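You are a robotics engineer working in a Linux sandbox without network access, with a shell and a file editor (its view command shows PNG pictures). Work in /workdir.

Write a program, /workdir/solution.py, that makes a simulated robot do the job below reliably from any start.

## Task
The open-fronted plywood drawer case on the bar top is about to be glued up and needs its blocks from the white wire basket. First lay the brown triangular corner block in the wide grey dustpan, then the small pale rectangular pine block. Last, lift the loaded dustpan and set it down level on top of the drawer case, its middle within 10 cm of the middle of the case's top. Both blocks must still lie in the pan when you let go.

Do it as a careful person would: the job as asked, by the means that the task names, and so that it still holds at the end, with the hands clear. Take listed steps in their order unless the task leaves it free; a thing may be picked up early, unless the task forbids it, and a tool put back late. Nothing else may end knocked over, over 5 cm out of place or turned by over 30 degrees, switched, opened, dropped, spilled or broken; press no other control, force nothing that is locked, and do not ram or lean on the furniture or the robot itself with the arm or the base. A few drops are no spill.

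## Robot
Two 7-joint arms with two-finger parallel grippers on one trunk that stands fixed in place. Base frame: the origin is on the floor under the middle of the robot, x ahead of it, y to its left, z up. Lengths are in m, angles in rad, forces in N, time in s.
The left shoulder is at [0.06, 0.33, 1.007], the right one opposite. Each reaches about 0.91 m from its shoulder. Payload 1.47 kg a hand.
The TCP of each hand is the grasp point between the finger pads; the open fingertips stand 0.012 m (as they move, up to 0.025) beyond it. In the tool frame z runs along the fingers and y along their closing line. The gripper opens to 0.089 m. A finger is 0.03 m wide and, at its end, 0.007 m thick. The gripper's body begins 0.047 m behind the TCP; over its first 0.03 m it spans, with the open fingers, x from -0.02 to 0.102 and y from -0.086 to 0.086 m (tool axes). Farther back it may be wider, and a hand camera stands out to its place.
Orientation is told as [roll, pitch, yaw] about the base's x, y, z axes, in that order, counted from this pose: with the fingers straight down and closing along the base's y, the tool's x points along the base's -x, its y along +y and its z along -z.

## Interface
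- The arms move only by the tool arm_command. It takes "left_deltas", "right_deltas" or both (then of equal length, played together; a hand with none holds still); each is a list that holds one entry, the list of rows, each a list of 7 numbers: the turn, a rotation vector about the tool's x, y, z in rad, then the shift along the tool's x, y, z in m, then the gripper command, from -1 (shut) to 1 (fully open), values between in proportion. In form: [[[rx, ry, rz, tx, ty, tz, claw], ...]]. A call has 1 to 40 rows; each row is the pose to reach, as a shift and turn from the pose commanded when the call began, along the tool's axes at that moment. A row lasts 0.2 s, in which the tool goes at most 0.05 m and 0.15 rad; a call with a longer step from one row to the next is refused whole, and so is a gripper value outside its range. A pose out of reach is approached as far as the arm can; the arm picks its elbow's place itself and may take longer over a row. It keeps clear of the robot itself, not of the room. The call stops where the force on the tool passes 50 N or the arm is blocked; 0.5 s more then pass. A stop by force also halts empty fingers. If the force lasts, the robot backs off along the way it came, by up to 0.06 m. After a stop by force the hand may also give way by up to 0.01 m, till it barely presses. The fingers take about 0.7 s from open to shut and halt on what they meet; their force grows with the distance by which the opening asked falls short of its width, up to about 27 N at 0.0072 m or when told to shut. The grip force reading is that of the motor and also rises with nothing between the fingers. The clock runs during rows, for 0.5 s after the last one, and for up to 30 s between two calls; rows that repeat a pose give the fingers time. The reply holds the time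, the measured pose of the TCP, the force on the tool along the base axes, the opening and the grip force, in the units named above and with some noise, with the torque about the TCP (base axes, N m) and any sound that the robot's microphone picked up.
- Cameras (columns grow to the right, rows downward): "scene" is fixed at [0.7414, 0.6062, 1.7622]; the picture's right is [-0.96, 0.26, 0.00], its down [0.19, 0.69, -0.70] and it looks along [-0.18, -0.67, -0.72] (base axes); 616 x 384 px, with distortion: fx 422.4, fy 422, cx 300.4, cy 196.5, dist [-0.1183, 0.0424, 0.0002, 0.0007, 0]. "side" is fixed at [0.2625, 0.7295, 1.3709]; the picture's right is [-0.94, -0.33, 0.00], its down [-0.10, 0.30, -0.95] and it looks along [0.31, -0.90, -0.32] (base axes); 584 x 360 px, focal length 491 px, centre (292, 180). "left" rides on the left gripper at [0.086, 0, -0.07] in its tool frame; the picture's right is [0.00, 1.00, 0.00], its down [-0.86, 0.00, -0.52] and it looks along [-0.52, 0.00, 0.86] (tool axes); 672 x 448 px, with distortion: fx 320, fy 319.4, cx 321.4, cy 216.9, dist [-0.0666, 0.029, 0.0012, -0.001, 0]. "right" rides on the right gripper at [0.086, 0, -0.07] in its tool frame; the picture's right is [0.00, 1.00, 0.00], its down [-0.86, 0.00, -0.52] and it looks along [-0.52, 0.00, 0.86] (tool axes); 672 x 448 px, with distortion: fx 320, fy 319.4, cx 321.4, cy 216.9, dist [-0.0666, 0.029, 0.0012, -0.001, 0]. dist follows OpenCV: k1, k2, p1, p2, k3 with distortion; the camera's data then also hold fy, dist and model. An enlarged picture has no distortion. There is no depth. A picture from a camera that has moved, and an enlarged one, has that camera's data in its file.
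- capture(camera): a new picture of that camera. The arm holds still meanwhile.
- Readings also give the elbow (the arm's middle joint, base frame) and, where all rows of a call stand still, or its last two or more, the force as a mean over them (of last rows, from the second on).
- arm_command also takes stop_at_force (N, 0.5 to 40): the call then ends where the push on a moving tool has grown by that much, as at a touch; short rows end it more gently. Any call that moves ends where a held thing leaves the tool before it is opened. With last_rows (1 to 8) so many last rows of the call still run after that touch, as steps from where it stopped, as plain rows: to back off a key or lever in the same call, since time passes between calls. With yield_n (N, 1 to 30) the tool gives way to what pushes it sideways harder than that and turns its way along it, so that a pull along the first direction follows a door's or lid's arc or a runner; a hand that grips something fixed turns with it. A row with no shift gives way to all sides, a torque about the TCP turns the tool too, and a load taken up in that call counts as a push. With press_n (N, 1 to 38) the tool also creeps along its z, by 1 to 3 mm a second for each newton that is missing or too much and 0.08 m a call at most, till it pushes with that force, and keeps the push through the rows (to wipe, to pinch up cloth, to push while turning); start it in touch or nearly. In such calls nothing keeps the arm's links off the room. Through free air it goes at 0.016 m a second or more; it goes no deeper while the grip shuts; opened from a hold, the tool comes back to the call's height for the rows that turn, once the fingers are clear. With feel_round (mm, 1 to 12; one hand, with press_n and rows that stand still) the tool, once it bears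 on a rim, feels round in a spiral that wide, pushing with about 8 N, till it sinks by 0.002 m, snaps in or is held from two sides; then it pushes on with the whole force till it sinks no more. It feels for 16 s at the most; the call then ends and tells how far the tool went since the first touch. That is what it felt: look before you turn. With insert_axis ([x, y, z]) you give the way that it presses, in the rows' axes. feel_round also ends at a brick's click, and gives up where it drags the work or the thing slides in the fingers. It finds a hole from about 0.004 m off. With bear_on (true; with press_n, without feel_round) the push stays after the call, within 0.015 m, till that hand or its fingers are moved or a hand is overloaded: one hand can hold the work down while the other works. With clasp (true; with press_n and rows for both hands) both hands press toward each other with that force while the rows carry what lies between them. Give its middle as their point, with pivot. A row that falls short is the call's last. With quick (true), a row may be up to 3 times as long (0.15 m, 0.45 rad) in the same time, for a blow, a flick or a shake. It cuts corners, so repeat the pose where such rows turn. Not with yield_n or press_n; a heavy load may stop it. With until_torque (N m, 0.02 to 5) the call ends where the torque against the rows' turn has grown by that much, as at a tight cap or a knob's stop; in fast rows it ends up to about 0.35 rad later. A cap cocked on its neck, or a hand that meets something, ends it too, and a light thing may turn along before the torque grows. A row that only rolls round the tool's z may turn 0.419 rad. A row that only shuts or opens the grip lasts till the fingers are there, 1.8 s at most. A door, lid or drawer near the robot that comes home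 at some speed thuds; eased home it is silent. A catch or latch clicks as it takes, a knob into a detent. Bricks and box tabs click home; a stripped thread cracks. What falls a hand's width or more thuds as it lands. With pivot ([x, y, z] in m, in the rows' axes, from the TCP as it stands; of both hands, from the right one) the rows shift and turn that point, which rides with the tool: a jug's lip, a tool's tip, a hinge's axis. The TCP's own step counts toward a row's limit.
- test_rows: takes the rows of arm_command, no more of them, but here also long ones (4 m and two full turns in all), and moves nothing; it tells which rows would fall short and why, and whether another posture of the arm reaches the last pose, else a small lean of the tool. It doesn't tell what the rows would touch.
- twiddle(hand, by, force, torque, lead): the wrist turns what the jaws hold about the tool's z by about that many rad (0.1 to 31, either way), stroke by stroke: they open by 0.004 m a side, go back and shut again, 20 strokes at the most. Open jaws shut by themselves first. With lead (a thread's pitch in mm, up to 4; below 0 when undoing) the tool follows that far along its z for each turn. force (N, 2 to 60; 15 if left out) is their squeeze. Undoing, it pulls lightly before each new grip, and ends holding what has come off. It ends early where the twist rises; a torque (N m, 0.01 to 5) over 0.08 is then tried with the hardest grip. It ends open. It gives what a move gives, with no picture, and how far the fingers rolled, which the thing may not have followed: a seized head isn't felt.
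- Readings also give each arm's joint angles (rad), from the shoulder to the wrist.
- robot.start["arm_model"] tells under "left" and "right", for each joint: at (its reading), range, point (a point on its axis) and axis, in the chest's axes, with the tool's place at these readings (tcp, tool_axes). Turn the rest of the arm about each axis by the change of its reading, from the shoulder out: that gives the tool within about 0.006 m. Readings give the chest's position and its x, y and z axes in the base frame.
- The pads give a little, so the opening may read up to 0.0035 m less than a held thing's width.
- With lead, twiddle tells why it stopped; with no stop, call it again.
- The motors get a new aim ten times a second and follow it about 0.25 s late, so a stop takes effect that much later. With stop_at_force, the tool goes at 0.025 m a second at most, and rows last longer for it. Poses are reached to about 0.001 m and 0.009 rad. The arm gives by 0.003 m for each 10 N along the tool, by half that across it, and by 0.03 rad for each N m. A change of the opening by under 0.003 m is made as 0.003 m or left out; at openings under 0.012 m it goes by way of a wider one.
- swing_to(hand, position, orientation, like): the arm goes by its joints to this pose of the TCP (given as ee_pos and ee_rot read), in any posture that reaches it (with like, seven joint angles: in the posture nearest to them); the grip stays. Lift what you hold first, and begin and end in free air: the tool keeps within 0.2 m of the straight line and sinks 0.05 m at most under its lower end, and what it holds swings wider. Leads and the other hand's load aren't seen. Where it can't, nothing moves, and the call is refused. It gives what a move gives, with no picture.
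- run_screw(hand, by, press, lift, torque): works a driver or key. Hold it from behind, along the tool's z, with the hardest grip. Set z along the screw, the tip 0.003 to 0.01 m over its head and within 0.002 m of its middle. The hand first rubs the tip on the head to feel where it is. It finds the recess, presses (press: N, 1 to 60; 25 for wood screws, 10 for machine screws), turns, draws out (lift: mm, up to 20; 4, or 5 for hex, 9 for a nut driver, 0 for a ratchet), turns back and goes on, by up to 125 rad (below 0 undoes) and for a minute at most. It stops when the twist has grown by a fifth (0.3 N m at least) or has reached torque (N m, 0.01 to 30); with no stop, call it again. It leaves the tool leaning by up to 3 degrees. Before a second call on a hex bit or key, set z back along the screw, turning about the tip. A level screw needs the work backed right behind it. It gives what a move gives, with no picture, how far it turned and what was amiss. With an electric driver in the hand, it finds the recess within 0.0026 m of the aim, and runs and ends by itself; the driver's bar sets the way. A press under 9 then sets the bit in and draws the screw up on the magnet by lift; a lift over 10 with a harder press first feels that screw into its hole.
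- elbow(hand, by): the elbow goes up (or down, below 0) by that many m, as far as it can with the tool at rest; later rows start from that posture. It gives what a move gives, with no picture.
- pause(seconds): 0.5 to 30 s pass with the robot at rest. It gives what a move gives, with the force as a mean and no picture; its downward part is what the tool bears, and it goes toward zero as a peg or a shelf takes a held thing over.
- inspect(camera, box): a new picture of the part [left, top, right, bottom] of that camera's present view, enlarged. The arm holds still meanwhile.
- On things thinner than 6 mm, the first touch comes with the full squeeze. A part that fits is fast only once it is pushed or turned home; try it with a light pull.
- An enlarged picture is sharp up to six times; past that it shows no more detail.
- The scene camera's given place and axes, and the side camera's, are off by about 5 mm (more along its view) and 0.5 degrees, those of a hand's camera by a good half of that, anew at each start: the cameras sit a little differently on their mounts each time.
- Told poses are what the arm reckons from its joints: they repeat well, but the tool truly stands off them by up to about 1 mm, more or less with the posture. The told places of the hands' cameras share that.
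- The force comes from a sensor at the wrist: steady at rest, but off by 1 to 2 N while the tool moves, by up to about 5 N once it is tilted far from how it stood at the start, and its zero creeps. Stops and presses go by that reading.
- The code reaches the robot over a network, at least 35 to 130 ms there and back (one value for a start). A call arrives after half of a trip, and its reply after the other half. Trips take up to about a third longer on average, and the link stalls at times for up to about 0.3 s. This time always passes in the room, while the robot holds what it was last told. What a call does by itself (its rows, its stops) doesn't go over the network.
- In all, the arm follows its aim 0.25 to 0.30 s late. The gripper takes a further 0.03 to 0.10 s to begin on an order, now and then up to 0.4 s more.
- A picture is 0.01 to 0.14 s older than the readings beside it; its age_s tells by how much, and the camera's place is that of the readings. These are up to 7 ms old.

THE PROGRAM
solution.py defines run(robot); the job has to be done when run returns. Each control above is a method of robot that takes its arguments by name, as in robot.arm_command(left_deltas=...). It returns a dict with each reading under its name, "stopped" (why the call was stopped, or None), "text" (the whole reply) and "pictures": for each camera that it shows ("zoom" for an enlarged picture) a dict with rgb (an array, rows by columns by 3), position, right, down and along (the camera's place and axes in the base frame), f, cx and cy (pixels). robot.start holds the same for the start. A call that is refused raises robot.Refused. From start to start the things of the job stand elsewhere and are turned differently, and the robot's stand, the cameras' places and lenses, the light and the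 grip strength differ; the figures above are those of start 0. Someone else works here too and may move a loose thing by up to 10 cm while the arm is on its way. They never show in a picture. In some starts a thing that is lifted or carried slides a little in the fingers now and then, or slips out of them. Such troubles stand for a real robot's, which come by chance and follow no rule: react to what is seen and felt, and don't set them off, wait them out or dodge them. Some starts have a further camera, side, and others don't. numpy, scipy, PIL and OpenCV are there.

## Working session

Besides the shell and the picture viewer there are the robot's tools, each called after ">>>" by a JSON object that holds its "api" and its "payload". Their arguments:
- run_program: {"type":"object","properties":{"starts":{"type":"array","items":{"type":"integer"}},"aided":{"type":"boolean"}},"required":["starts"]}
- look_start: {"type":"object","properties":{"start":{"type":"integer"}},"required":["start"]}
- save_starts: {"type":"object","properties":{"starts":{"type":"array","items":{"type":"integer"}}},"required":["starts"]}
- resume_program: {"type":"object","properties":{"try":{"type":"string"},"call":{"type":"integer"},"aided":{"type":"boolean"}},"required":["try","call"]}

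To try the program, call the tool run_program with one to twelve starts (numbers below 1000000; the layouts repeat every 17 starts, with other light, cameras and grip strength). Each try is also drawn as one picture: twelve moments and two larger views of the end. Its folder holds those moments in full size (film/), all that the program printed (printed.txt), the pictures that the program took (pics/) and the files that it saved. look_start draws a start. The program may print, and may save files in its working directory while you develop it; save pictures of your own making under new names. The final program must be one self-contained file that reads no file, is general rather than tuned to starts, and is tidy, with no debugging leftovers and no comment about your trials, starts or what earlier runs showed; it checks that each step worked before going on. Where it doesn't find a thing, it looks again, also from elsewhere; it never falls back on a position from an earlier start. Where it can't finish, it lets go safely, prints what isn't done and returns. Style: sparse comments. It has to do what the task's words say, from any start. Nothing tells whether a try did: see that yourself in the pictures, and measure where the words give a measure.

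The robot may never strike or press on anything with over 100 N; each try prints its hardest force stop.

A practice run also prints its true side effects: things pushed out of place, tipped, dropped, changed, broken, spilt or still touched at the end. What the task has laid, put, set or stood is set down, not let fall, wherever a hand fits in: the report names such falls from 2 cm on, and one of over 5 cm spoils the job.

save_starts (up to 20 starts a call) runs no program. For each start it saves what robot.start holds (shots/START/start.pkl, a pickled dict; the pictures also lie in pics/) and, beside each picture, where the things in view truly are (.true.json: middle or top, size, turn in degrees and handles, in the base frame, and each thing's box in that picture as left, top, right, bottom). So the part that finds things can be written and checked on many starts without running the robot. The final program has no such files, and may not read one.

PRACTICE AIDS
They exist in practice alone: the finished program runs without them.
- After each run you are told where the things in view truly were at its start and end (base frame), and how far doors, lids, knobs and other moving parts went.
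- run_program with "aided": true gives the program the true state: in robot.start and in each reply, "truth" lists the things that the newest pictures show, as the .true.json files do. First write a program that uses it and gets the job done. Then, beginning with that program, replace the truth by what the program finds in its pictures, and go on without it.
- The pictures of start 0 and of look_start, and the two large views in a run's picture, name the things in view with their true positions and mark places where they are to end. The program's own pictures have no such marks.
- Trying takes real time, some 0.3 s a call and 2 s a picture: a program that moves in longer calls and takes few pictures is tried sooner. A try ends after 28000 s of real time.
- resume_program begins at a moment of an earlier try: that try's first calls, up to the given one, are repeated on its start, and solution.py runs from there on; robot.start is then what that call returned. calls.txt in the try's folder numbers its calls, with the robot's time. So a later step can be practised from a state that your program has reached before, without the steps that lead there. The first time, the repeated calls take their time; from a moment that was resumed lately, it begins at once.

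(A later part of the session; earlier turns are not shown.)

```bash
cd /workdir; cat src/b_track.py src/c_arm.py
```

```text
# The quality from which a match is believed; things come before those that they may bear.
SURE = {CASE: 0.25, BASKET: 0.45, PAN: 0.3, CORNER: 0.35, PINE: 0.37}
FLOORS = {CASE: CASE_HEIGHT, BASKET: BASKET_FLOOR, PAN: PAN_FLOOR}


def ground_for(name, poses):
    """A function that gives the height at which a thing would stand at given places."""
    holders = [holder for holder in list(FLOORS)[:list(SURE).index(name)] if holder in poses]

    def heights(places):
        z = np.full(len(places), BAR)
        for holder in holders:
            z[outside(footprint(holder, poses[holder]), places) < 0] = poses[holder][2, 3] + FLOORS[holder]
        return z
    return heights


def find_near(name, views, poses):
    """The best match around a thing's last known pose, in the same stance."""
    known = poses[name]
    looks, leaning = LOOKS[name][stance_of(name, known)], lean(name, known) > 0.01
    stayed = looks.refine(views, known[None], 0.008, FREE if leaning else UPRIGHT)
    shifted = looks.search(views, known, (0.11, 0.11), ground_for(name, poses))
    return shifted if shifted.quality > stayed.quality + (-0.08 if leaning else 0.04) else stayed


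def find_within(name, views, poses, centre, spread):
    """The best match in an area; a block may also stand on a narrow side, or lean on something."""
    ground = ground_for(name, poses)
    matches = [looks.search(views, centre, spread, ground) for looks in LOOKS[name]]
    best = max(matches, key=lambda match: match.quality + 0.04 * (match is matches[0]))
    if name in BLOCKS:
        leaning = LOOKS[name][stance_of(name, best.pose)].refine(views, np.array([best.pose] * 4), 0.015, FREE)
        corners = moved(leaning.pose, CORNERS[name])
        rests = abs((corners[:, 2] - ground(corners)).min()) < 0.008
        if rests and leaning.quality > best.quality + 0.08 and lean(name, leaning.pose) > 0.17:
            return leaning
    return best


def find(name, views, poses):
    """Look where a thing was, then in what may hold it, then on the whole bar, until it shows clearly."""
    matches = [find_near(name, views, poses)] if name in poses else []
    areas = [(poses[holder], (0.2, 0.2)) for holder in (BASKET, PAN) if name in BLOCKS and holder in poses]
    for area in areas + [(frame(x=0.65), (0.4, 0.8))]:
        if all(match.quality < 1.5 * SURE[name] for match in matches):
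            matches.append(find_within(name, views, poses, *area))
    return max(matches, key=lambda match: match.quality)


class Eyes:
    CUBE = grid(*[(-1, 1)] * 3)

    def __init__(self, robot, arms):
        self.robot, self.arms = robot, arms
        self.bar_colours, self.mounts = {}, {}
        self.overviews = []

    def view(self, camera, sought=None):
        """A new picture with the robot and its load blanked out. A camera's first picture also calibrates it."""
        view = View(self.robot.capture(camera=camera)["pictures"][camera])
        for arm in self.arms:
            if arm.name != camera:
                for centre, radius in zip(*arm.spheres()):
                    view.hide(centre + radius * self.CUBE)
        if camera not in self.bar_colours:
            self.bar_colours[camera] = view.bar_colour()
        view.balance(*self.bar_colours[camera])
        for arm in self.arms:
            if arm.name == camera:
                if camera not in self.mounts:
                    pads = pad_looks(arm.gap).refine([view], arm.pose[None], 0.004, SHIFTING, 0.0003)
                    self.mounts[camera] = (np.linalg.inv(arm.pose) @ pads.pose)[:3, 3] * (pads.quality > 0.1)
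                view.position -= arm.pose[:3, :3] @ self.mounts[camera]
                for hull in finger_hulls(arm.gap):
                    view.hide(moved(arm.pose, hull))
            if arm.holding and arm.holding.name != sought:
                corners = moved(arm.load_pose, CORNERS[arm.holding.name])
                view.hide(corners + 0.15 * (corners - corners.mean(0)))
        return view

    def cameras(self, arm):
        return [arm.name] + [other.name for other in self.arms if other is not arm] + ["scene"]

    def survey(self, known, retries):
        """Find everything, looking from further places as long as something is unclear."""
        poses, missing, self.overviews = dict(known), list(SURE), []
        for spread, strictness in zip(np.roll((0.26, 0.45, 0.14), -retries), (1.3, 1, 0.8)):
            for x, z, tilt in ((0.45, 1.41, 1.0), (0.43, 1.36, 0.55)):
                for arm in sorted(self.arms, key=lambda arm: arm.pose[2, 3]):
                    arm.travel(arm.eased(tool_pose((x, arm.side * spread, z), 0, tilt)))
                    arm.set_fingers(FULL_OPEN)
                self.overviews += [self.view(arm.name) for arm in self.arms]
            for name in list(missing):
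                match = find(name, self.overviews, poses)
                if match.quality > strictness * SURE[name]:
                    poses[name] = match.pose
                    missing.remove(name)
            if not missing:
                return poses
        raise Setback(f"the {' and the '.join(missing)} could not be found")

    def track(self, arm, name, poses):
        """Find a thing again. A full view from this hand corrects its pose; other views only tell of a move."""
        views = []
        for camera in self.cameras(arm):
            views.append(self.view(camera))
            match = find_near(name, views, poses)
            stayed = displacement(name, match.pose, poses[name]) < 0.025
            if match.quality > SURE[name] and (stayed or match.seen > 0.75):
                exact = len(views) == 1 and match.seen > 0.7
                return match.pose if exact or not stayed else poses[name]
        if stayed and match.quality > SURE[name] / 2:
            return poses[name]
        raise Setback(f"the {name} is not to be seen at its place")

    def held_pan(self, arm):
        """The pose of the pan in the hand; slight differences from what is expected are left out as noise."""
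        expected = arm.load_pose
        views = [self.view(camera, PAN) for camera in self.cameras(arm)]
        match = LOOKS[PAN][0].refine(views, np.array([expected, raised(expected, -0.03)]), 0.01, FREE)
        if match.quality < SURE[PAN] / 2:
            return expected
        if lean(PAN, match.pose) > 0.12:
            return match.pose
        return at_height(expected, match.pose[2, 3]) if expected[2, 3] - match.pose[2, 3] > 0.015 else expected

    def clutter(self, poses):
        """Places where the bar top is not bare, leaving out the pan and specks like knots in the wood."""
        xs, ys = np.arange(0.2, 1.05, 0.01), np.arange(-0.9, 0.9, 0.01)
        places = grid(xs, ys, [BAR])
        light, warmth = np.swapaxes([view.colours(places) for view in self.overviews], 0, 1)
        bare = ((light > -0.5) & (warmth > -0.07) & (warmth < 0.5)).sum(0) > np.isfinite(light).sum(0) / 3
        taken = cv2.blur(np.float32(~bare).reshape(len(xs), -1), (3, 3)).ravel() > 0.3
        for part in (OUTLINE[PAN], HANDLE):
            taken &= outside(moved(poses[PAN], part), places) > 0.04
        return places[taken]
# ---------------------------------------------------------------- arms

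class Arm:
    STRETCH = 0.632     # greatest shoulder-to-wrist distance that is planned with
    TWIST = 2.6         # greatest turn of the hand from the middle of its range

    def __init__(self, robot, name, readings):
        self.robot, self.name, self.readings = robot, name, readings
        model = robot.start["arm_model"][name]
        self.shoulder = np.add(model["point"][0], robot.start["chest position"])
        self.side = np.sign(self.shoulder[1])
        self.winding = -np.sign(np.dot(model["axis"][6], model["tool_axes"][2]))
        self.opening = FULL_OPEN
        self.holding = None
        self.mishaps = []       # tool poses that did not work out

    @property
    def pose(self):
        pose = frame(*self.readings[self.name + "_ee_pos"])
        pose[:3, :3] = Rotation.from_euler("xyz", self.readings[self.name + "_ee_rot"]).as_matrix() * [-1, 1, -1]
        return pose

    @property
    def gap(self):
        return self.readings[self.name + "_finger_gap"]

    @property
    def twist(self):
        return self.winding * self.readings[self.name + "_joint angles"][6]

    @property
    def load_pose(self):
        return self.pose @ np.linalg.inv(self.holding.pose)

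    @property
    def has_pan(self):
        return bool(self.holding) and self.holding.name == PAN

    def bearing(self, point):
        return np.arctan2(point[1] - self.shoulder[1], point[0] - self.shoulder[0])

    def wrist(self, poses):
        """Centre of the wrist and twist of the hand at these tool poses."""
        axis = poses[..., :3, 2]
        knuckle = poses[..., :3, 3] - 0.247 * axis
        outward = knuckle - self.shoulder
        outward = unit(outward - axis * (outward * axis).sum(-1, keepdims=True))
        twist = np.arccos(np.clip((outward * poses[..., :3, 0]).sum(-1), -1, 1))
        return knuckle - 0.076 * outward, twist

    def spheres(self):
        """Centres and radii of spheres that cover the hand and the forearm as they stand."""
        centres, radii = hand_spheres(FULL_OPEN if self.gap > 0.04 else 0.02)
        forearm = np.linspace(self.readings[self.name + "_elbow"], self.wrist(self.pose)[0], 6)
        return np.vstack([moved(self.pose, centres), forearm]), np.append(radii, [0.05] * len(forearm))

    def strain(self, *poses):
        """A cost that grows toward the limits of the arm and is infinite beyond them."""
        cost = 0.0
        for pose in poses:
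            wrist, twist = self.wrist(pose)
            stretch = np.linalg.norm(wrist - self.shoulder, axis=-1)
            radius = np.linalg.norm((wrist - self.shoulder)[..., :2], axis=-1)
            here = 30 * np.maximum(stretch - 0.59, 0) + np.maximum(twist - 1.6, 0) + 0.1 * twist
            for mishap in self.mishaps:
                here = here + 2 * (np.linalg.norm((pose - mishap) * [1, 1, 1, 15], axis=(-2, -1)) < 0.5)
            possible = (stretch < self.STRETCH) & (radius > 0.17) & (twist < self.TWIST)
            cost = np.maximum(cost, np.where(possible, here, np.inf))
        return cost

    def room(self, poses, opening, prisms):
        """Least distance from the hand and wrist at these poses to the prisms."""
        centres, radii = hand_spheres(opening)
        points = np.concatenate([moved(poses, centres), self.wrist(poses)[0][..., None, :]], axis=-2)
        return clearance(points, np.append(radii, 0.06), prisms)

    def eased(self, pose):
        """The pose with the fingers swung outward as far as it takes to reach it; the pan is never swung."""
        bearing = self.bearing(pose[:3, 3])
        axis = np.array([0, 0, 0, np.sin(bearing), -np.cos(bearing), 0])
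        for swing in [0] if self.has_pan else np.arange(0, 1.0, 0.05):
            trial = nudged(pose, swing * axis)
            if np.linalg.norm(self.wrist(trial)[0] - self.shoulder) < self.STRETCH - 0.01:
                break
        return trial

    def coordinates(self, pose, twist=0.0):
        """Position and angles of a pose, with the heading wound as near to this twist of the hand as can be."""
        heading, tilt, roll = tool_angles(pose)
        centre = self.bearing(pose[:3, 3]) + twist
        return np.array([*pose[:3, 3], centre + wrap(heading - centre), tilt, roll])

    def between(self, a, b, count):
        return [tool_pose(v[:3], *v[3:]) for v in np.linspace(a, b, count + 1)]

    def path(self, waypoints, step, turn):
        """Short steps through the waypoints; large turns go through the middle of the hand's range."""
        poses, last = [], self.coordinates(self.pose, self.twist)
        for waypoint in waypoints:
            goal = self.coordinates(waypoint)
            if abs(wrap(goal[3] - last[3])) < 0.3:
                goal[3] = last[3] + wrap(goal[3] - last[3])
            probes = self.between(last, goal, 8)
            need = 8 * np.max([apart(a, b) for a, b in zip(probes, probes[1:])], axis=0) / [step, turn]
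            poses += self.between(last, goal, int(need.max()) + 1)[1:]
            last = goal
        return poses

    def call(self, control, **arguments):
        """Use one of the robot's controls; returns why it stopped, and raises if the load is lost."""
        try:
            reply = getattr(self.robot, control)(**arguments)
        except self.robot.Refused as refusal:
            raise Setback(f"the robot refused a move: {refusal}") from None
        self.readings.update(reply)
        if self.holding and (self.gap < 0.001 or "left the tool" in (reply["stopped"] or "")):
            lost, self.holding = self.holding, None
            raise Setback(f"the {lost.name} slipped out of the fingers")
        return reply["stopped"]

    def send(self, poses, **options):
        origin, rows = np.linalg.inv(self.pose), []
        claw = 2 * self.opening / FULL_OPEN - 1
        for pose in poses:
            delta = origin @ pose
            rows.append([float(v) for v in (*Rotation.from_matrix(delta[:3, :3]).as_rotvec(), *delta[:3, 3], claw)])
        return self.call("arm_command", **{self.name + "_deltas": [rows]}, **options)

    def mishap(self, pose, complaint):
        self.mishaps.append(pose)
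        return Setback(complaint)

    def move(self, *waypoints, step=0.04):
        """Go through free air; raises if the arm is stopped or falls short."""
        step, turn = (min(step, 0.02), 0.06) if self.has_pan else (step, 0.12)
        poses = self.path(waypoints, step, turn)
        chunk = min(40, int(2.8 / turn))
        for i in range(0, len(poses), chunk):
            stopped = self.send(poses[i:i + chunk])
            shift, angle = apart(self.pose, poses[i:i + chunk][-1])
            if stopped or shift > 0.012 or angle > 0.08:
                raise self.mishap(waypoints[-1], f"the {self.name} arm did not arrive ({stopped or 'out of reach'})")

    def feel(self, goal, force):
        """Go slowly toward the goal until something is touched; returns the distance left."""
        poses = self.path([goal], 0.005, 0.05)
        for i in range(0, len(poses), 40):
            if self.send(poses[i:i + 40], stop_at_force=force):
                break
        return apart(self.pose, goal)[0]

    def creep(self, goal):
        """Go slowly where room is short; raises at a touch."""
        if self.feel(goal, 5) > 0.005:
            raise self.mishap(goal, f"the {self.name} hand met something on its way")

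    def wipe(self, shift):
        """Press down lightly and draw the hand along."""
        start = self.pose
        poses = [start] * 10 + self.path([frame(*shift) @ start], 0.004, 0.05)
        self.send(poses, press_n=5, insert_axis=(-start[2, :3]).tolist())

    def set_fingers(self, opening):
        if opening != self.opening:
            self.opening = opening
            self.send([self.pose])

    def grasp(self, grip):
        self.set_fingers(0.0)
        if self.gap < 0.001 or abs(self.gap - grip.width) > 0.005:
            self.set_fingers(grip.opening)
            raise self.mishap(self.pose, f"the fingers did not close well on the {grip.name}")
        self.holding = grip

    def release(self):
        opening, self.holding = self.holding.opening, None
        self.set_fingers(opening)

    def raise_elbow(self):
        """Keep the elbow at its highest, so that the links stay off the things on the bar."""
        axis = unit(self.wrist(self.pose)[0] - self.shoulder)
        elbow = self.readings[self.name + "_elbow"] - self.shoulder
        elbow -= axis * (elbow @ axis)
        sag = np.linalg.norm(elbow) * np.linalg.norm(axis[:2]) - elbow[2]
        if sag > 0.015:
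            self.call("elbow", hand=self.name, by=float(sag))

    def swing(self, goal):
        """Go by the joints into the posture that has the elbow up, or else along a straight line."""
        bearing = self.bearing(self.wrist(goal)[0])
        like = [-self.winding * bearing, 0.3, 0, 1.2, 0, 1.8, self.winding * wrap(tool_angles(goal)[0] - bearing)]
        angles = Rotation.from_matrix(goal[:3, :3] * [-1, 1, -1]).as_euler("xyz")
        with suppress(Setback):
            self.call("swing_to", hand=self.name, position=goal[:3, 3].tolist(), orientation=angles.tolist(),
                      like=list(map(float, like)))
        shift, angle = apart(self.pose, goal)
        if shift > 0.005 or angle > 0.05:
            self.move(goal)

    def travel(self, goal):
        """Rise to cruising height, cross over and come straight down to the goal."""
        start = self.pose
        if np.linalg.norm((goal - start)[:2, 3]) < 0.03 and apart(start, goal)[1] < 0.5:
            return self.move(goal)
        first, last = (pose if pose[2, 3] > CRUISE else self.eased(at_height(pose, max(CRUISE, pose[2, 3] + 0.07)))
                       for pose in (start, goal))
        if first is not start:
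            self.move(first)
        if self.holding:
            self.move(*map(self.eased, self.between(self.coordinates(first, self.twist), self.coordinates(last), 5)[1:]))
        else:
            self.swing(last)
        self.raise_elbow()
        if last is not goal:
            self.move(goal)

    def park(self):
        """Stand aside, with the camera on the middle of the bar."""
        self.travel(tool_pose((0.42, self.side * 0.56, 1.38), -self.side * 0.6, 1.0))
```

```bash
cd /workdir; cat src/d_plan.py src/e_job.py
```

```text
# ---------------------------------------------------------------- planning

@dataclass
class Grip:
    name: str
    pose: np.ndarray        # the tool in the frame of the thing
    width: float
    opening: float
    cost: float = 0.0
    side: int = 0           # side of the pan's handle on which the back wall is pinched


@dataclass
class Plan:
    cost: float
    arm: Arm
    grip: Grip
    goal: np.ndarray        # where the thing goes
    side: int = 0           # side of the pan that is meant for the heavy block


def cheapest(plans):
    return min((p for p in plans if p and np.isfinite(p.cost)), key=lambda p: p.cost, default=None)


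def best_few(costs, count):
    return np.argsort(costs)[:min(np.isfinite(costs).sum(), count)]


def tight(room, least, ample):
    return np.where(room < least, np.inf, 100 * np.maximum(ample - room, 0))


def yaw_apart(a, b):
    return abs(wrap(yaw_of(a) - yaw_of(b)))


def corners_in(poses, name, holder):
    return moved(np.linalg.inv(poses[holder]) @ poses[name], CORNERS[name])


def within(poses, name, holder):
    return bool(outside(OUTLINE[holder], corners_in(poses, name, holder).mean(0)) < 0)


def load_of(poses):
    return [name for name in BLOCKS if within(poses, name, PAN)]


def with_moved(poses, name, goal):
    """The poses after a thing has gone to the goal; the pan takes its load along."""
    shift = goal @ np.linalg.inv(poses[name])
    return {**poses, **{rider: shift @ poses[rider] for rider in [name] + load_of(poses) * (name == PAN)}}


def lead_in(name, tools):
    """Where the hand waits before it closes in on a thing, and where it goes after letting go."""
    return tools @ frame(z=-0.06) if name == PAN else raised(tools, 0.06)


def hover_height(poses, name):
    return BAR + BASKET_TOP + 0.045 if within(poses, name, BASKET) else moved(poses[name], CORNERS[name])[:, 2].max() + 0.12


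@cache
def block_grips(name, stance):
    corners = moved(STANCES[name][stance], CORNERS[name])
    _, width, height = np.ptp(corners, axis=0)
    if (name, stance) == (CORNER, 0):
        # One pad lies on the long side and the other on the right-angled edge.
        width, direction, places = 0.0707, -np.pi / 4, [(-0.0083, -0.0083)]
    else:
        direction, places = 0, [(x, 0) for x in np.linspace(-0.04, 0.04, 17) if name == PINE or abs(x) < 0.011]
    lowest = max(0.003, height - 0.058)
    grips = []
    for place, flip, tilt, lift, play in product(places, (0, np.pi), np.radians(np.arange(-30, 41, 5)),
                                                 np.arange(lowest, height - 0.015, 0.018)[:2], (0.022, 0.012)):
        z = lift + fingertip(width) * np.cos(tilt) + 0.015 * abs(np.sin(tilt))
        pose = np.linalg.inv(STANCES[name][stance]) @ tool_pose((*place, z), direction + flip, tilt)
        cost = 15 * abs(place[0]) + 2.5 * abs(tilt) + 80 * (lift - lowest) + 100 * (0.022 - play)
        grips.append(Grip(name, pose, width, min(width + play, FULL_OPEN), cost))
    return grips


def rated_grips(arm, poses, name):
    """The grips for a block as it lies, what each costs this arm, and the room that it leaves around the hand."""
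    grips = block_grips(name, stance_of(name, poses[name]))
    tools = poses[name] @ np.array([grip.pose for grip in grips])
    openings = np.array([grip.opening for grip in grips])
    costs = [grip.cost for grip in grips] + arm.strain(tools, at_height(tools, hover_height(poses, name)))
    others = solids(poses, set(poses) - {name})
    floor = [(box(-2, 2, -2, 2), moved(poses[name], CORNERS[name])[:, 2].min())]
    rooms = np.full(len(grips), -1.0)
    for opening in set(openings):
        these = (openings == opening) & np.isfinite(costs)
        these[these] = arm.room(tools[these], opening, floor) > -0.001
        rooms[these] = arm.room(tools[these], opening, others)
    return grips, costs, rooms


def grip_room(arms, poses, name):
    """The most room that any grip for a block leaves; below 0, none fits."""
    return max(rated_grips(arm, poses, name)[2].max() for arm in arms)


def spots_in_pan(poses, name, side):
    """Places for a block (pan frame) and their costs; the heavy block goes to the given side."""
    stance = STANCES[name][stance_of(name, poses[name])]
    x, y, yaw = grid(np.arange(0.01, 0.125, 0.01), np.arange(-0.1, 0.101, 0.01), np.radians(np.arange(0, 360, 15))).T
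    spots = frame(x, y, PAN_FLOOR, yaw)
    rim = moved(spots, along_edges(footprint(name, stance), 0.01))
    forward = np.maximum(rim[..., 0].max(1) - 0.115, 0)
    fits = outside(box(-0.012, 0.14, 0.014 - PAN_SIDE, PAN_SIDE - 0.014), rim).max(1) < 0
    costs = 8 * x + 200 * forward
    if name == CORNER:
        fits &= (side * y > 0.015) & (forward == 0)
        costs += 10 * abs(side * y - 0.055) + 100 * np.maximum((-side * rim[..., 1]).max(1) - 0.02, 0)
    for other in set(load_of(poses)) - {name}:
        gaps = outside(footprint(other, np.linalg.inv(poses[PAN]) @ poses[other]), rim).min(1)
        costs += tight(gaps, 0.007, 0.014)
    return spots[fits] @ stance, costs[fits]


def plan_lay(arm, poses, grip, spots):
    """The best place in the pan for a block that is held with this grip."""
    goals, costs = poses[PAN] @ spots[0], spots[1]
    tools = goals @ grip.pose
    costs = costs + arm.strain(tools, raised(tools, 0.075))
    best = best_few(costs, 400)
    if not len(best):
        return None
    others = solids(poses, set(poses) - {grip.name})
    costs = costs[best] + tight(arm.room(tools[best], grip.opening, others), 0.005, 0.014)
    return cheapest([Plan(costs.min(), arm, grip, goals[best[costs.argmin()]])])


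def plan_load(arms, poses, name, side):
    """The best arm, grip and place for bringing a block into the pan."""
    spots = spots_in_pan(poses, name, side)
    plans = []
    for arm in arms:
        grips, costs, rooms = rated_grips(arm, poses, name)
        costs += 2 * tight(rooms, 0, 0.015) + 6 * tight(rooms, 0, 0.005)
        for i in best_few(costs, 30):
            plan = plan_lay(arm, poses, grips[i], spots)
            plans.append(plan and replace(plan, cost=plan.cost + costs[i], side=side))
    return cheapest(plans)


def plan_drag(arms, poses, name):
    """Draw a block, with the shut fingers on its top, to where there is more room to grip it."""
    pose, others = poses[name], solids(poses, set(poses) - {name})
    corners = moved(pose, CORNERS[name])
    top = corners[corners[:, 2] > corners[:, 2].max() - 0.01].mean(0)
    rim = np.insert(along_edges(footprint(name, pose), 0.005), 2, corners[:, 2].min() + 0.005, axis=1)
    leanings = np.radians(grid(np.arange(0, 360, 15), (-30, -15, 0, 15, 30), np.arange(-42, 43, 6)))
    tools = np.array([tool_pose(top, *leaning) for leaning in leanings])
    # The lowest edge of the fingertips goes over the middle of the top, or the block would tip.
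    tools = tools @ frame(*(np.sign(tools[:, 2, :2].round(3)) * [0.015, 0.007]).T, -fingertip(0))
    room_now, plans = grip_room(arms, poses, name), []
    starts = [4 * abs(leanings[:, 1:]).sum(1) + 2 * tight(arm.room(tools, 0.0, others), 0.002, 0.012)
              + arm.strain(tools, at_height(tools, hover_height(poses, name))) for arm in arms]
    # A block on a narrow side rocks back unless it is drawn far enough to fall flat.
    lengths = np.maximum([0.012, 0.025, 0.04, 0.06, 0.1], np.ptp(corners[:, 2]) * (stance_of(name, pose) > 0))
    for length, angle in grid(np.unique(lengths), np.radians(np.arange(0, 360, 30))):
        way = frame(*np.outer([np.cos(angle), np.sin(angle)], length * np.linspace(0, 1, 5)))
        gaps = clearance(moved(way, rim), 0, others)
        if gaps.min() < min(gaps[0], 0.005) - 0.001:
            continue
        # The block lags behind the fingertips and may go only three quarters of the way.
        room = min(grip_room(arms, with_moved(poses, name, shift @ pose), name) for shift in way[3:])
        for arm, costs in zip(arms, starts) if room > room_now + 0.002 else []:
            ends = way[-1] @ tools
            costs = (costs + 20 * length + 5 * tight(room, -1, 0.015) + arm.strain(ends)
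                     + 2 * tight(arm.room(ends, 0.0, others), 0.002, 0.012))
            grip = Grip(name, np.linalg.inv(pose) @ tools[costs.argmin()], 0.0, 0.0)
            plans.append(Plan(costs.min(), arm, grip, way[-1] @ pose))
    return cheapest(plans)


def pan_grips():
    """A plain pinch lets the pan swing down, so every grip here braces it by its shape."""
    # The fingertips bear on the back wall and the palm on the handle.
    grips = [Grip(PAN, tool_pose((PAN_BACK - 0.025, 0, 0.04), 0, np.pi / 4), 2 * HANDLE_RADIUS, 0.04)]
    # The pads lie flat on the back wall, leaning in under the handle.
    for side, tilt in product((-1, 1), np.radians(np.arange(10, 41, 5))):
        z = 0.007 + fingertip(0) * np.cos(tilt) + 0.015 * np.sin(tilt)
        y = HANDLE_RADIUS + 0.021 / np.cos(tilt) + (z + HANDLE_RADIUS - HANDLE_AXIS) * np.tan(tilt)
        pose = tool_pose((PAN_BACK + 0.0015, side * y, z), -side * np.pi / 2, tilt)
        grips.append(Grip(PAN, pose, 0.003, 0.028, 1.0, side))
    return grips


def pan_rim(step):
    return np.vstack([along_edges(OUTLINE[PAN], step), along_edges(HANDLE, step)])


def carry_height(poses, goal):
    """Height for the pan's underside that clears whatever lies on its way, even if it sags in the fingers."""
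    start = poses[PAN]
    yaws = yaw_of(start) + np.linspace(0, wrap(yaw_of(goal) - yaw_of(start)), 12)
    swept = moved(frame(*np.linspace(start[:3, 3], goal[:3, 3], 12).T, yaws), pan_rim(0.02))
    height = max(start[2, 3], goal[2, 3]) + 0.07
    for name, top in ((CASE, CASE_HEIGHT + SCREW_HEIGHT), (BASKET, BASKET_TOP)):
        if outside(moved(poses[name], OUTLINE[name]), swept).min() < 0.025:
            height = max(height, BAR + top + 0.05)
    return height


def plan_set_down(arm, poses, grip, goals, costs):
    """The best of the goals for the pan when it is held with this grip."""
    tool, ends = poses[PAN] @ grip.pose, goals @ grip.pose
    costs = (costs + tight(arm.room(ends, grip.opening, solids(poses, [BASKET, CASE])), 0.004, 0.004)
             + arm.strain(ends, raised(ends, 0.075), lead_in(PAN, ends)) + 0.3 * yaw_apart(ends, tool))
    for i in best_few(costs, 5):
        height = carry_height(poses, goals[i]) + grip.pose[2, 3]
        way = arm.between(*(arm.coordinates(at_height(pose, height)) for pose in (tool, ends[i])), 6)
        if np.isfinite(arm.strain(*way)):
            return Plan(costs[i], arm, grip, goals[i])
    return None


def plan_carry(arms, poses, goals, goal_costs):
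    """The best arm, grip and goal for carrying the pan."""
    load = load_of(poses)
    heavy_side = np.sign(corners_in(poses, CORNER, PAN)[:, 1].mean()) if CORNER in load else 0
    plans = []
    for arm, grip in product(arms, pan_grips()):
        tool = poses[PAN] @ grip.pose
        tools = np.array([tool, lead_in(PAN, tool)])
        room = min(arm.room(tools, grip.opening, solids(poses, [BASKET, CASE])).min() - 0.008,
                   arm.room(tool, grip.opening, solids(poses, load)) + 0.01)
        cost = grip.cost + tight(room, 0.002, 0.015) + arm.strain(*tools)
        if np.isfinite(cost) and grip.side * heavy_side >= 0:
            plans.append(plan_set_down(arm, poses, grip, goals, goal_costs + cost))
    return cheapest(plans)


def spots_on_case(case):
    """Places for the pan on the case, near the middle and clear of the screws, and their costs."""
    x, y, yaw = grid(np.linspace(-0.03, 0.03, 5), np.linspace(-0.04, 0.04, 9), np.radians(np.arange(0, 360, 10))).T
    spots = frame(x, y, CASE_HEIGHT, yaw) @ frame(x=-0.04)
    body = moved(spots, OUTLINE[PAN])
    off_middle = np.linalg.norm([spots[:, :2, 3], body.mean(1)], axis=-1).max(0)
    fits = (off_middle < 0.062) & (abs(body[..., 0]).max(1) < 0.16)
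    return case @ spots[fits], (30 * np.hypot(x, y) + abs(np.sin(2 * yaw)))[fits]


def plan_rest(arms, poses, blocks):
    """The first step of the best way to load the blocks and deliver the pan, if there is a way."""
    blocks = [name for name in blocks if grip_room(arms, poses, name) >= 0]
    options = []
    for side in (-1, 1) if CORNER in blocks else (0,):
        steps, future = [], dict(poses)
        for name in blocks:
            steps.append(plan_load(arms, future, name, side))
            if not steps[-1]:
                break
            future[name] = steps[-1].goal
        else:
            steps.append(plan_carry(arms, future, *spots_on_case(poses[CASE])))
        if all(steps):
            options.append(replace(steps[0], cost=sum(step.cost for step in steps)))
    return cheapest(options)


def plan_shift(arms, poses, blocks, clutter):
    """Move the pan to a bare spot on the bar from which the rest of the job is in reach."""
    pan = poses[PAN]
    x, y, turn = grid(np.arange(0.3, 0.75, 0.02), np.arange(-0.4, 0.401, 0.02), np.radians(np.arange(-120, 121, 15))).T
    spots = frame(x, pan[1, 3] + y, BAR, yaw_of(pan) + turn)
    body = moved(spots, OUTLINE[PAN]).mean(1)
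    targets = [poses[name][:2, 3] for name in blocks] or [poses[CASE][:2, 3]]
    shoulder = min((arm.shoulder[:2] for arm in arms), key=lambda s: max(np.linalg.norm(t - s) for t in targets))
    costs = (np.linalg.norm(spots[:, :2, 3] - pan[:2, 3], axis=1) + 0.1 * abs(turn)
             + 4 * np.maximum(np.linalg.norm(body - shoulder, axis=1) - 0.62, 0))
    # The bar is taken to begin just before the nearest thing that stands on it.
    front = min(footprint(name, poses[name])[:, 0].min() for name in (BASKET, PAN))
    costs[moved(spots, OUTLINE[PAN])[..., 0].min(1) < front - 0.025] = np.inf
    clutter = clutter[clutter[:, 0] > front]
    rim = moved(spots, pan_rim(0.03))
    for name in set(poses) - {PAN, *load_of(poses)}:
        costs[outside(footprint(name, poses[name]), rim).min(1) < (0.05 if name == BASKET else 0.03)] = np.inf
    tried = []
    for spot in spots[best_few(costs, len(costs))]:
        if (any(np.all(np.less(apart(spot, other), (0.05, 0.3))) for other in tried)
                or (outside(moved(spot, OUTLINE[PAN]), clutter) < 0).any()
                or (outside(moved(spot, HANDLE), clutter) < 0.02).any()):
            continue
        plan = plan_carry(arms, poses, spot[None], 0.0)
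        if plan and plan_rest(arms, with_moved(poses, PAN, spot), blocks):
            return plan
        tried.append(spot)
        if len(tried) == 40:
            break
    return None
# ---------------------------------------------------------------- the job

def require(plan, complaint):
    if plan is None:
        raise Setback(complaint)
    return plan


class Job:
    def __init__(self, robot):
        readings = dict(robot.start)
        self.arms = [Arm(robot, name, readings) for name in ("left", "right")]
        self.eyes = Eyes(robot, self.arms)
        self.poses = {}
        self.origin = None      # where the held thing was picked up
        self.retries = 0        # setbacks since the last step that worked

    def confirm(self, arm, name, tolerance=0.012):
        before, now = self.poses[name], self.eyes.track(arm, name, self.poses)
        self.poses = with_moved(self.poses, name, now)
        if displacement(name, before, now) > tolerance + 0.003 * self.retries:
            raise Displaced(f"the {name} has moved")

    def close_in(self, arm, name, tool, height):
        """Come down from a height to the lead-in of a tool pose, watching the thing; returns the corrected pose."""
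        for other in self.arms:
            if other is not arm:
                other.park()
        kind = arm.holding.name if arm.holding else name
        tool = np.linalg.inv(self.poses[name]) @ tool
        arm.travel(arm.eased(at_height(lead_in(kind, self.poses[name] @ tool), height)))
        self.confirm(arm, name)
        arm.creep(lead_in(kind, self.poses[name] @ tool))
        self.confirm(arm, name)
        arm.move(lead_in(kind, self.poses[name] @ tool))
        return self.poses[name] @ tool

    def take(self, arm, grip, height):
        arm.opening = grip.opening
        tool = self.close_in(arm, grip.name, self.poses[grip.name] @ grip.pose, height)
        try:
            arm.creep(tool)
            arm.grasp(grip)
        except Setback:
            arm.move(lead_in(grip.name, arm.pose), step=0.01)
            raise
        self.origin = arm.load_pose

    def let_go(self, arm):
        name = arm.holding.name
        self.poses = with_moved(self.poses, name, arm.load_pose)
        arm.release()
        arm.move(lead_in(name, arm.pose), step=0.01)

    def put_down(self, arm, goal):
        """Lower what is held until the surface bears it, which is early if it has slid down in the fingers."""
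        name, tool = arm.holding.name, goal @ arm.holding.pose
        force, slide = (6, 0.055) if name == PAN else (3, 0.035)
        arm.feel(raised(tool, -0.015), force)
        if not -0.013 < arm.pose[2, 3] - tool[2, 3] < slide:
            raise arm.mishap(tool, f"the {name} did not come to rest where it should")
        arm.holding = replace(arm.holding, pose=np.linalg.inv(goal) @ arm.pose)
        self.let_go(arm)

    def load(self, plan):
        arm, grip, name, side = plan.arm, plan.grip, plan.grip.name, plan.side
        height = hover_height(self.poses, name)
        self.take(arm, grip, height)
        tool = arm.pose
        if within(self.poses, name, BASKET):
            # Draw away from the wires, which would catch the block.
            corners = corners_in(self.poses, name, BASKET)[:, :2]
            excess = corners - np.clip(corners, (-0.089, -0.169), (0.089, 0.169))
            tool[:2, 3] -= self.poses[BASKET][:2, :2] @ (excess.min(0) + excess.max(0))
        arm.move(raised(tool, 0.02), step=0.01)
        arm.move(at_height(tool, height), step=0.025)
        for _ in range(3):
            with suppress(Displaced):
                tool = plan.goal @ grip.pose
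                tool = self.close_in(arm, PAN, tool, tool[2, 3] + 0.16)
                return self.put_down(arm, tool @ np.linalg.inv(grip.pose))
            plan = require(plan_lay(arm, self.poses, grip, spots_in_pan(self.poses, name, side)), "the pan is out of reach")
        raise Setback("the pan does not stay in place")

    def drag(self, plan):
        arm, name = plan.arm, plan.grip.name
        shift = (plan.goal - self.poses[name])[:3, 3]
        arm.opening = 0.0
        tool = self.close_in(arm, name, self.poses[name] @ plan.grip.pose, hover_height(self.poses, name))
        if not 0.002 < arm.feel(raised(tool, -0.01), 3) < 0.022:
            raise arm.mishap(tool, f"the top of the {name} was not felt where it should be")
        arm.wipe(shift)
        arm.move(lead_in(name, arm.pose), step=0.01)

    def allow_for_slide(self, arm):
        arm.holding = replace(arm.holding, pose=np.linalg.inv(self.eyes.held_pan(arm)) @ arm.pose)

    def carry(self, plan, onto_case):
        arm, goal = plan.arm, plan.goal
        height = carry_height(self.poses, goal)
        self.take(arm, plan.grip, self.poses[PAN][2, 3] + 0.2)
        arm.move(raised(arm.pose, 0.025), step=0.005)
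        arm.move(at_height(self.origin, height) @ arm.holding.pose)
        self.allow_for_slide(arm)
        arm.move(*(at_height(pan, height) @ arm.holding.pose for pan in (self.origin, goal)))
        if onto_case:
            spot = np.linalg.inv(self.poses[CASE]) @ goal
            try:
                self.confirm(arm, CASE, 0.025)
            except Displaced:
                goal = self.poses[CASE] @ spot
                arm.move(at_height(goal, height) @ arm.holding.pose)
        self.put_down(arm, goal)

    def recover(self):
        """Put what is held back where it came from, or failing that straight down."""
        for arm in self.arms:
            with suppress(Setback):
                if arm.holding:
                    arm.travel(arm.eased(at_height(self.origin @ arm.holding.pose, CRUISE + 0.001)))
                    self.put_down(arm, self.origin)
            with suppress(Setback):
                if arm.holding:
                    arm.feel(at_height(arm.pose, BAR), 5)
                    self.let_go(arm)

    def is_laid(self, name):
        """Whether a block is in the pan; one that lies out by the lip is laid anew if it can be gripped."""
        if not within(self.poses, name, PAN):
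            return False
        return corners_in(self.poses, name, PAN)[:, 0].max() < 0.15 or grip_room(self.arms, self.poses, name) < 0.005

    def is_delivered(self):
        pan = np.linalg.inv(self.poses[CASE]) @ self.poses[PAN]
        middles = moved(pan, np.array([(0, 0), OUTLINE[PAN].mean(0)]))
        return pan[2, 3] > CASE_HEIGHT / 2 and np.linalg.norm(middles, axis=1).max() < 0.085

    def left_to_do(self):
        if not self.poses:
            return ["nothing has been moved"]
        return ([f"the {name} is not in the pan" for name in BLOCKS if not within(self.poses, name, PAN)]
                + ["the pan is not on the middle of the case"] * (not self.is_delivered()))

    def advance(self):
        """Do what comes next, as things stand."""
        arms, poses = self.arms, self.poses
        blocks = [name for name in BLOCKS if not self.is_laid(name)]
        if blocks and (room := grip_room(arms, poses, blocks[0])) < 0.005:
            plan = plan_drag(arms, poses, blocks[0])
            if plan or room < 0:
                return self.drag(require(plan, f"the {blocks[0]} cannot be gripped"))
        # The corner block is laid anew if the pan cannot be carried with it on that side.
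        for todo in (blocks, [name for name in BLOCKS if name == CORNER or name in blocks]):
            if plan := plan_rest(arms, poses, todo):
                return self.load(plan) if todo else self.carry(plan, onto_case=True)
        plan = require(plan_shift(arms, poses, blocks, self.eyes.clutter(poses)), "the pan is out of reach")
        return self.carry(plan, onto_case=False)


def run(robot):
    job = Job(robot)
    for _ in range(24):
        try:
            job.poses = job.eyes.survey(job.poses, job.retries)
            if not job.left_to_do():
                print("Done: both blocks lie in the pan, which stands on the middle of the case.")
                return
            job.advance()
            job.retries = 0
        except Setback as setback:
            print(f"Setback: {setback}.")
            job.retries += 1
            job.recover()
    for arm in job.arms:
        with suppress(Setback):
            arm.park()
    print("Not done:", "; ".join(job.left_to_do() or ["the result could not be checked"]) + ".")
```

```bash
cd /workdir; cat dev/logwrap.py | head -80; cat dev/q.sh dev/lg.sh; ls runs/025_start53 | head -30; cat runs/025_start53/printed.txt | head -30
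```

```text
import pickle, time as _time, builtins
_run=run
_NAMES={'corner block':CORNER,'pine block':PINE,'dustpan':PAN,'freezer basket':BASKET,'plywood drawer case':CASE}
class _Log:
    def __init__(s,robot):
        s._r=robot; s.start=robot.start; s.Refused=robot.Refused; s.n=0; s.last={t['name']:t for t in robot.start.get('truth',[])}; s.now=dict(s.last); s.f=open('log.txt','w'); s.pic=None; s.k=0
    def say(s,line): s.f.write(line+'\n'); s.f.flush()
    def __getattr__(s,name):
        fn=getattr(s._r,name)
        def call(**k):
            try: r=fn(**k)
            except s.Refused as e: s.say(f'REFUSED {name} {e}'); raise
            s.n+=1
            h='left' if 'left_deltas' in k else 'right' if 'right_deltas' in k else k.get('hand')
            line=f'{s.n} {name} {k.get("camera","")}'
            if name=='capture': s.pic=r['pictures'][k['camera']]
            if h:
                line+=f"{h} n{len(k.get(h+'_deltas',[[]])[0])} sf{k.get('stop_at_force')} t{r['t']} p{r[h+'_ee_pos']} r{np.round(np.degrees(r[h+'_ee_rot']))} q{np.round(r[h+'_joint angles'],1).tolist()} e{r[h+'_elbow'][2]:.2f} gap{r[h+'_finger_gap']} F{r[h+'_contact_force']} T{r[h+'_wrist_torque']} {(r['stopped'] or '')[:90]} {r.get('sound','')}"
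                extra=[l for l in r['text'].split('\n') if not l.startswith(('t:','left_','right_','chest','truth','left joints','right joints','stopped in'))]
                if extra: line+=' |'+' '.join(extra)[:200]
            for t in r.get('truth',[]):
                o=s.last.get(t['name']); s.now[t['name']]=t
                if o and 'yaw' in t and (np.linalg.norm(np.subtract(o['centre'],t['centre']))>0.0015 or abs(o['yaw']-t['yaw'])>1 or abs(o.get('tilt',0)-t.get('tilt',0))>1):
                    line+=f"\n      ~ {t['name']} {t['centre']} yaw {t['yaw']} tilt {t.get('tilt')} z {t['foot_top_z']}"
                    s.last[t['name']]=t
                if not o: s.last[t['name']]=t
            s.say(line)
            return r
        return call
def run(robot):
    L=_Log(robot); pr=builtins.print; G=globals()
    def p(*a,**k):
        pr(f'[{L.n}]',*a,**k); L.say('### '+' '.join(map(str,a)))
    G['print']=p
    view0=Eyes.view
    def view(self,camera,*a,**k):
        v=view0(self,camera,*a,**k); v.file=f'w{L.n:03d}_{camera}.pkl'; v.camera=camera
        pickle.dump(dict(picture=L.pic,hidden=np.packbits(v.hidden),position=v.position,colour=self.bar_colours[camera],mounts=dict(self.mounts)),open(v.file,'wb')); return v
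    Eyes.view=view; depth=[0]
    def describe(name,pose):
        c=moved(pose,CORNERS[name].mean(0)[None])[0]; s=f'at {np.round(c,3).tolist()} yaw{np.degrees(yaw_of(pose)):.0f} st{stance_of(name,pose)} lean{np.degrees(lean(name,pose)):.0f}'
        t={_NAMES.get(k):v for k,v in L.now.items()}.get(name)
        if t and 'yaw' in t:
            if t.get('tilt',0)>3: return s+f" TRUE {t['centre']} tilt {t['tilt']}",None
            T=frame(*t['centre'][:2],t['foot_top_z'][0],np.radians(t['yaw'])); dy=np.degrees(wrap(yaw_of(pose)-yaw_of(T)))
            if LOOKS[name][0].period<4: dy=(dy+90)%180-90
            e=(c-moved(T,CORNERS[name].mean(0)[None])[0])*1000
            return s+f' err {e[0]:+.0f},{e[1]:+.0f},{e[2]:+.0f} {dy:+.1f}deg',T
        return s,None
    def wrap_find(fname):
        f0=G[fname]
        def f(name,views,poses):
            depth[0]+=1; t=_time.process_time(); m=f0(name,views,poses); depth[0]-=1
            if not depth[0]:
                s,T=describe(name,m.pose); L.k+=1
                L.say(f"  ? {L.k} {fname} {name} v{len(views)} q{m.quality:.2f} s{m.seen:.2f} {s} {_time.process_time()-t:.1f}s")
                pickle.dump(dict(fn=fname,name=name,views=[v.file for v in views],poses=dict(poses),pose=m.pose,quality=m.quality,true=T),open(f'f{L.k:03d}.pkl','wb'))
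            return m
        G[fname]=f
    wrap_find('find'); wrap_find('find_near')
    held0=Eyes.held_pan
    def held(self,arm):
        r=held0(self,arm); L.say(f'  ? held sag {arm.load_pose[2,3]-r[2,3]:.3f} '+describe(PAN,r)[0]); return r
    Eyes.held_pan=held
    for m in ('load','drag','carry'):
        def mk(m,f0):
            def f(self,plan,*a,**k):
                L.say(f"### {m} {plan.grip.name} {plan.arm.name} cost {plan.cost:.2f} grip {np.round(plan.grip.pose[:3,3],3)} {np.round(np.degrees(tool_angles(plan.grip.pose)))} open {plan.grip.opening:.3f} goal {np.round(plan.goal[:3,3],3)} {np.degrees(yaw_of(plan.goal)):.0f} {a} {k}")
                if m=='drag' or k.get('onto_case') is False: pr(f'[{L.n}]',m,plan.grip.name)
                return f0(self,plan,*a,**k)
            return f
        setattr(Job,m,mk(m,getattr(Job,m)))
    _run(L)
#!/bin/bash
# q.sh run [all] : events, and matches that are weak or off
for r in /workdir/runs/$1; do echo "== $(basename $r)"
python3 - $r/log.txt ${2:-few} <<'P'
import sys,re
S={'drawer case':.25,'basket':.45,'dustpan':.3,'corner block':.35,'pine block':.37}; n=0
for l in open(sys.argv[1]):
    l=l.rstrip()
    if l[:1].isdigit(): n=l.split()[0]
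    m=re.match(r'  \? \d+ (\w+) (.*) v(\d) q(\S+) s(\S+)',l)
    if m:
        e=re.search(r'err (\S+),(\S+),(\S+) (\S+)deg',l); q=float(m[4]); sure=S[m[2]]
        off=e and (max(abs(float(e[i])) for i in (1,2,3))>6 or abs(float(e[4]))>3)
        odd='TRUE' in l or 'st0 lean0' not in l
        weak=q<sure*1.15 and (m[1]=='find' or m[3]!='1' or 'block' in m[2])
        if sys.argv[2]=='all' or (off and q>sure) or odd or weak: print(n,l[:150].replace(' st0 lean0',''))
    elif l.startswith('###') or 'REFUSED' in l: print(n,re.sub(r' +',' ',l)[:150])
    elif l.startswith('  ? held') and 'sag 0.000' not in l: print(n,l[:150])
    elif 'thud' in l: print(n,'THUD')
P
done
#!/bin/bash
# lg.sh run from to : compact log
awk -v a=$2 -v b=$3 '/^[0-9]+ /{n=$1} n>=a&&n<=b' /workdir/runs/$1/log.txt | sed -e 's/arm_command //; s/sfNone //; s/ q\[[^]]*\]//; s/  */ /g; s/, /,/g' | grep -v '^[0-9]* capture [a-z]*$' | cut -c1-${4:-170}
calls.txt
f001.pkl
f002.pkl
f003.pkl
f004.pkl
f005.pkl
f006.pkl
f007.pkl
f008.pkl
f009.pkl
f010.pkl
f011.pkl
f012.pkl
f013.pkl
f014.pkl
f015.pkl
f016.pkl
f017.pkl
f018.pkl
f019.pkl
f020.pkl
f021.pkl
f022.pkl
f023.pkl
f024.pkl
f025.pkl
f026.pkl
f027.pkl
f028.pkl
f029.pkl
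[8] drag corner block
[30] drag corner block
[57] Setback: the corner block has moved.
[162] Done: both blocks lie in the pan, which stands on the middle of the case.
```

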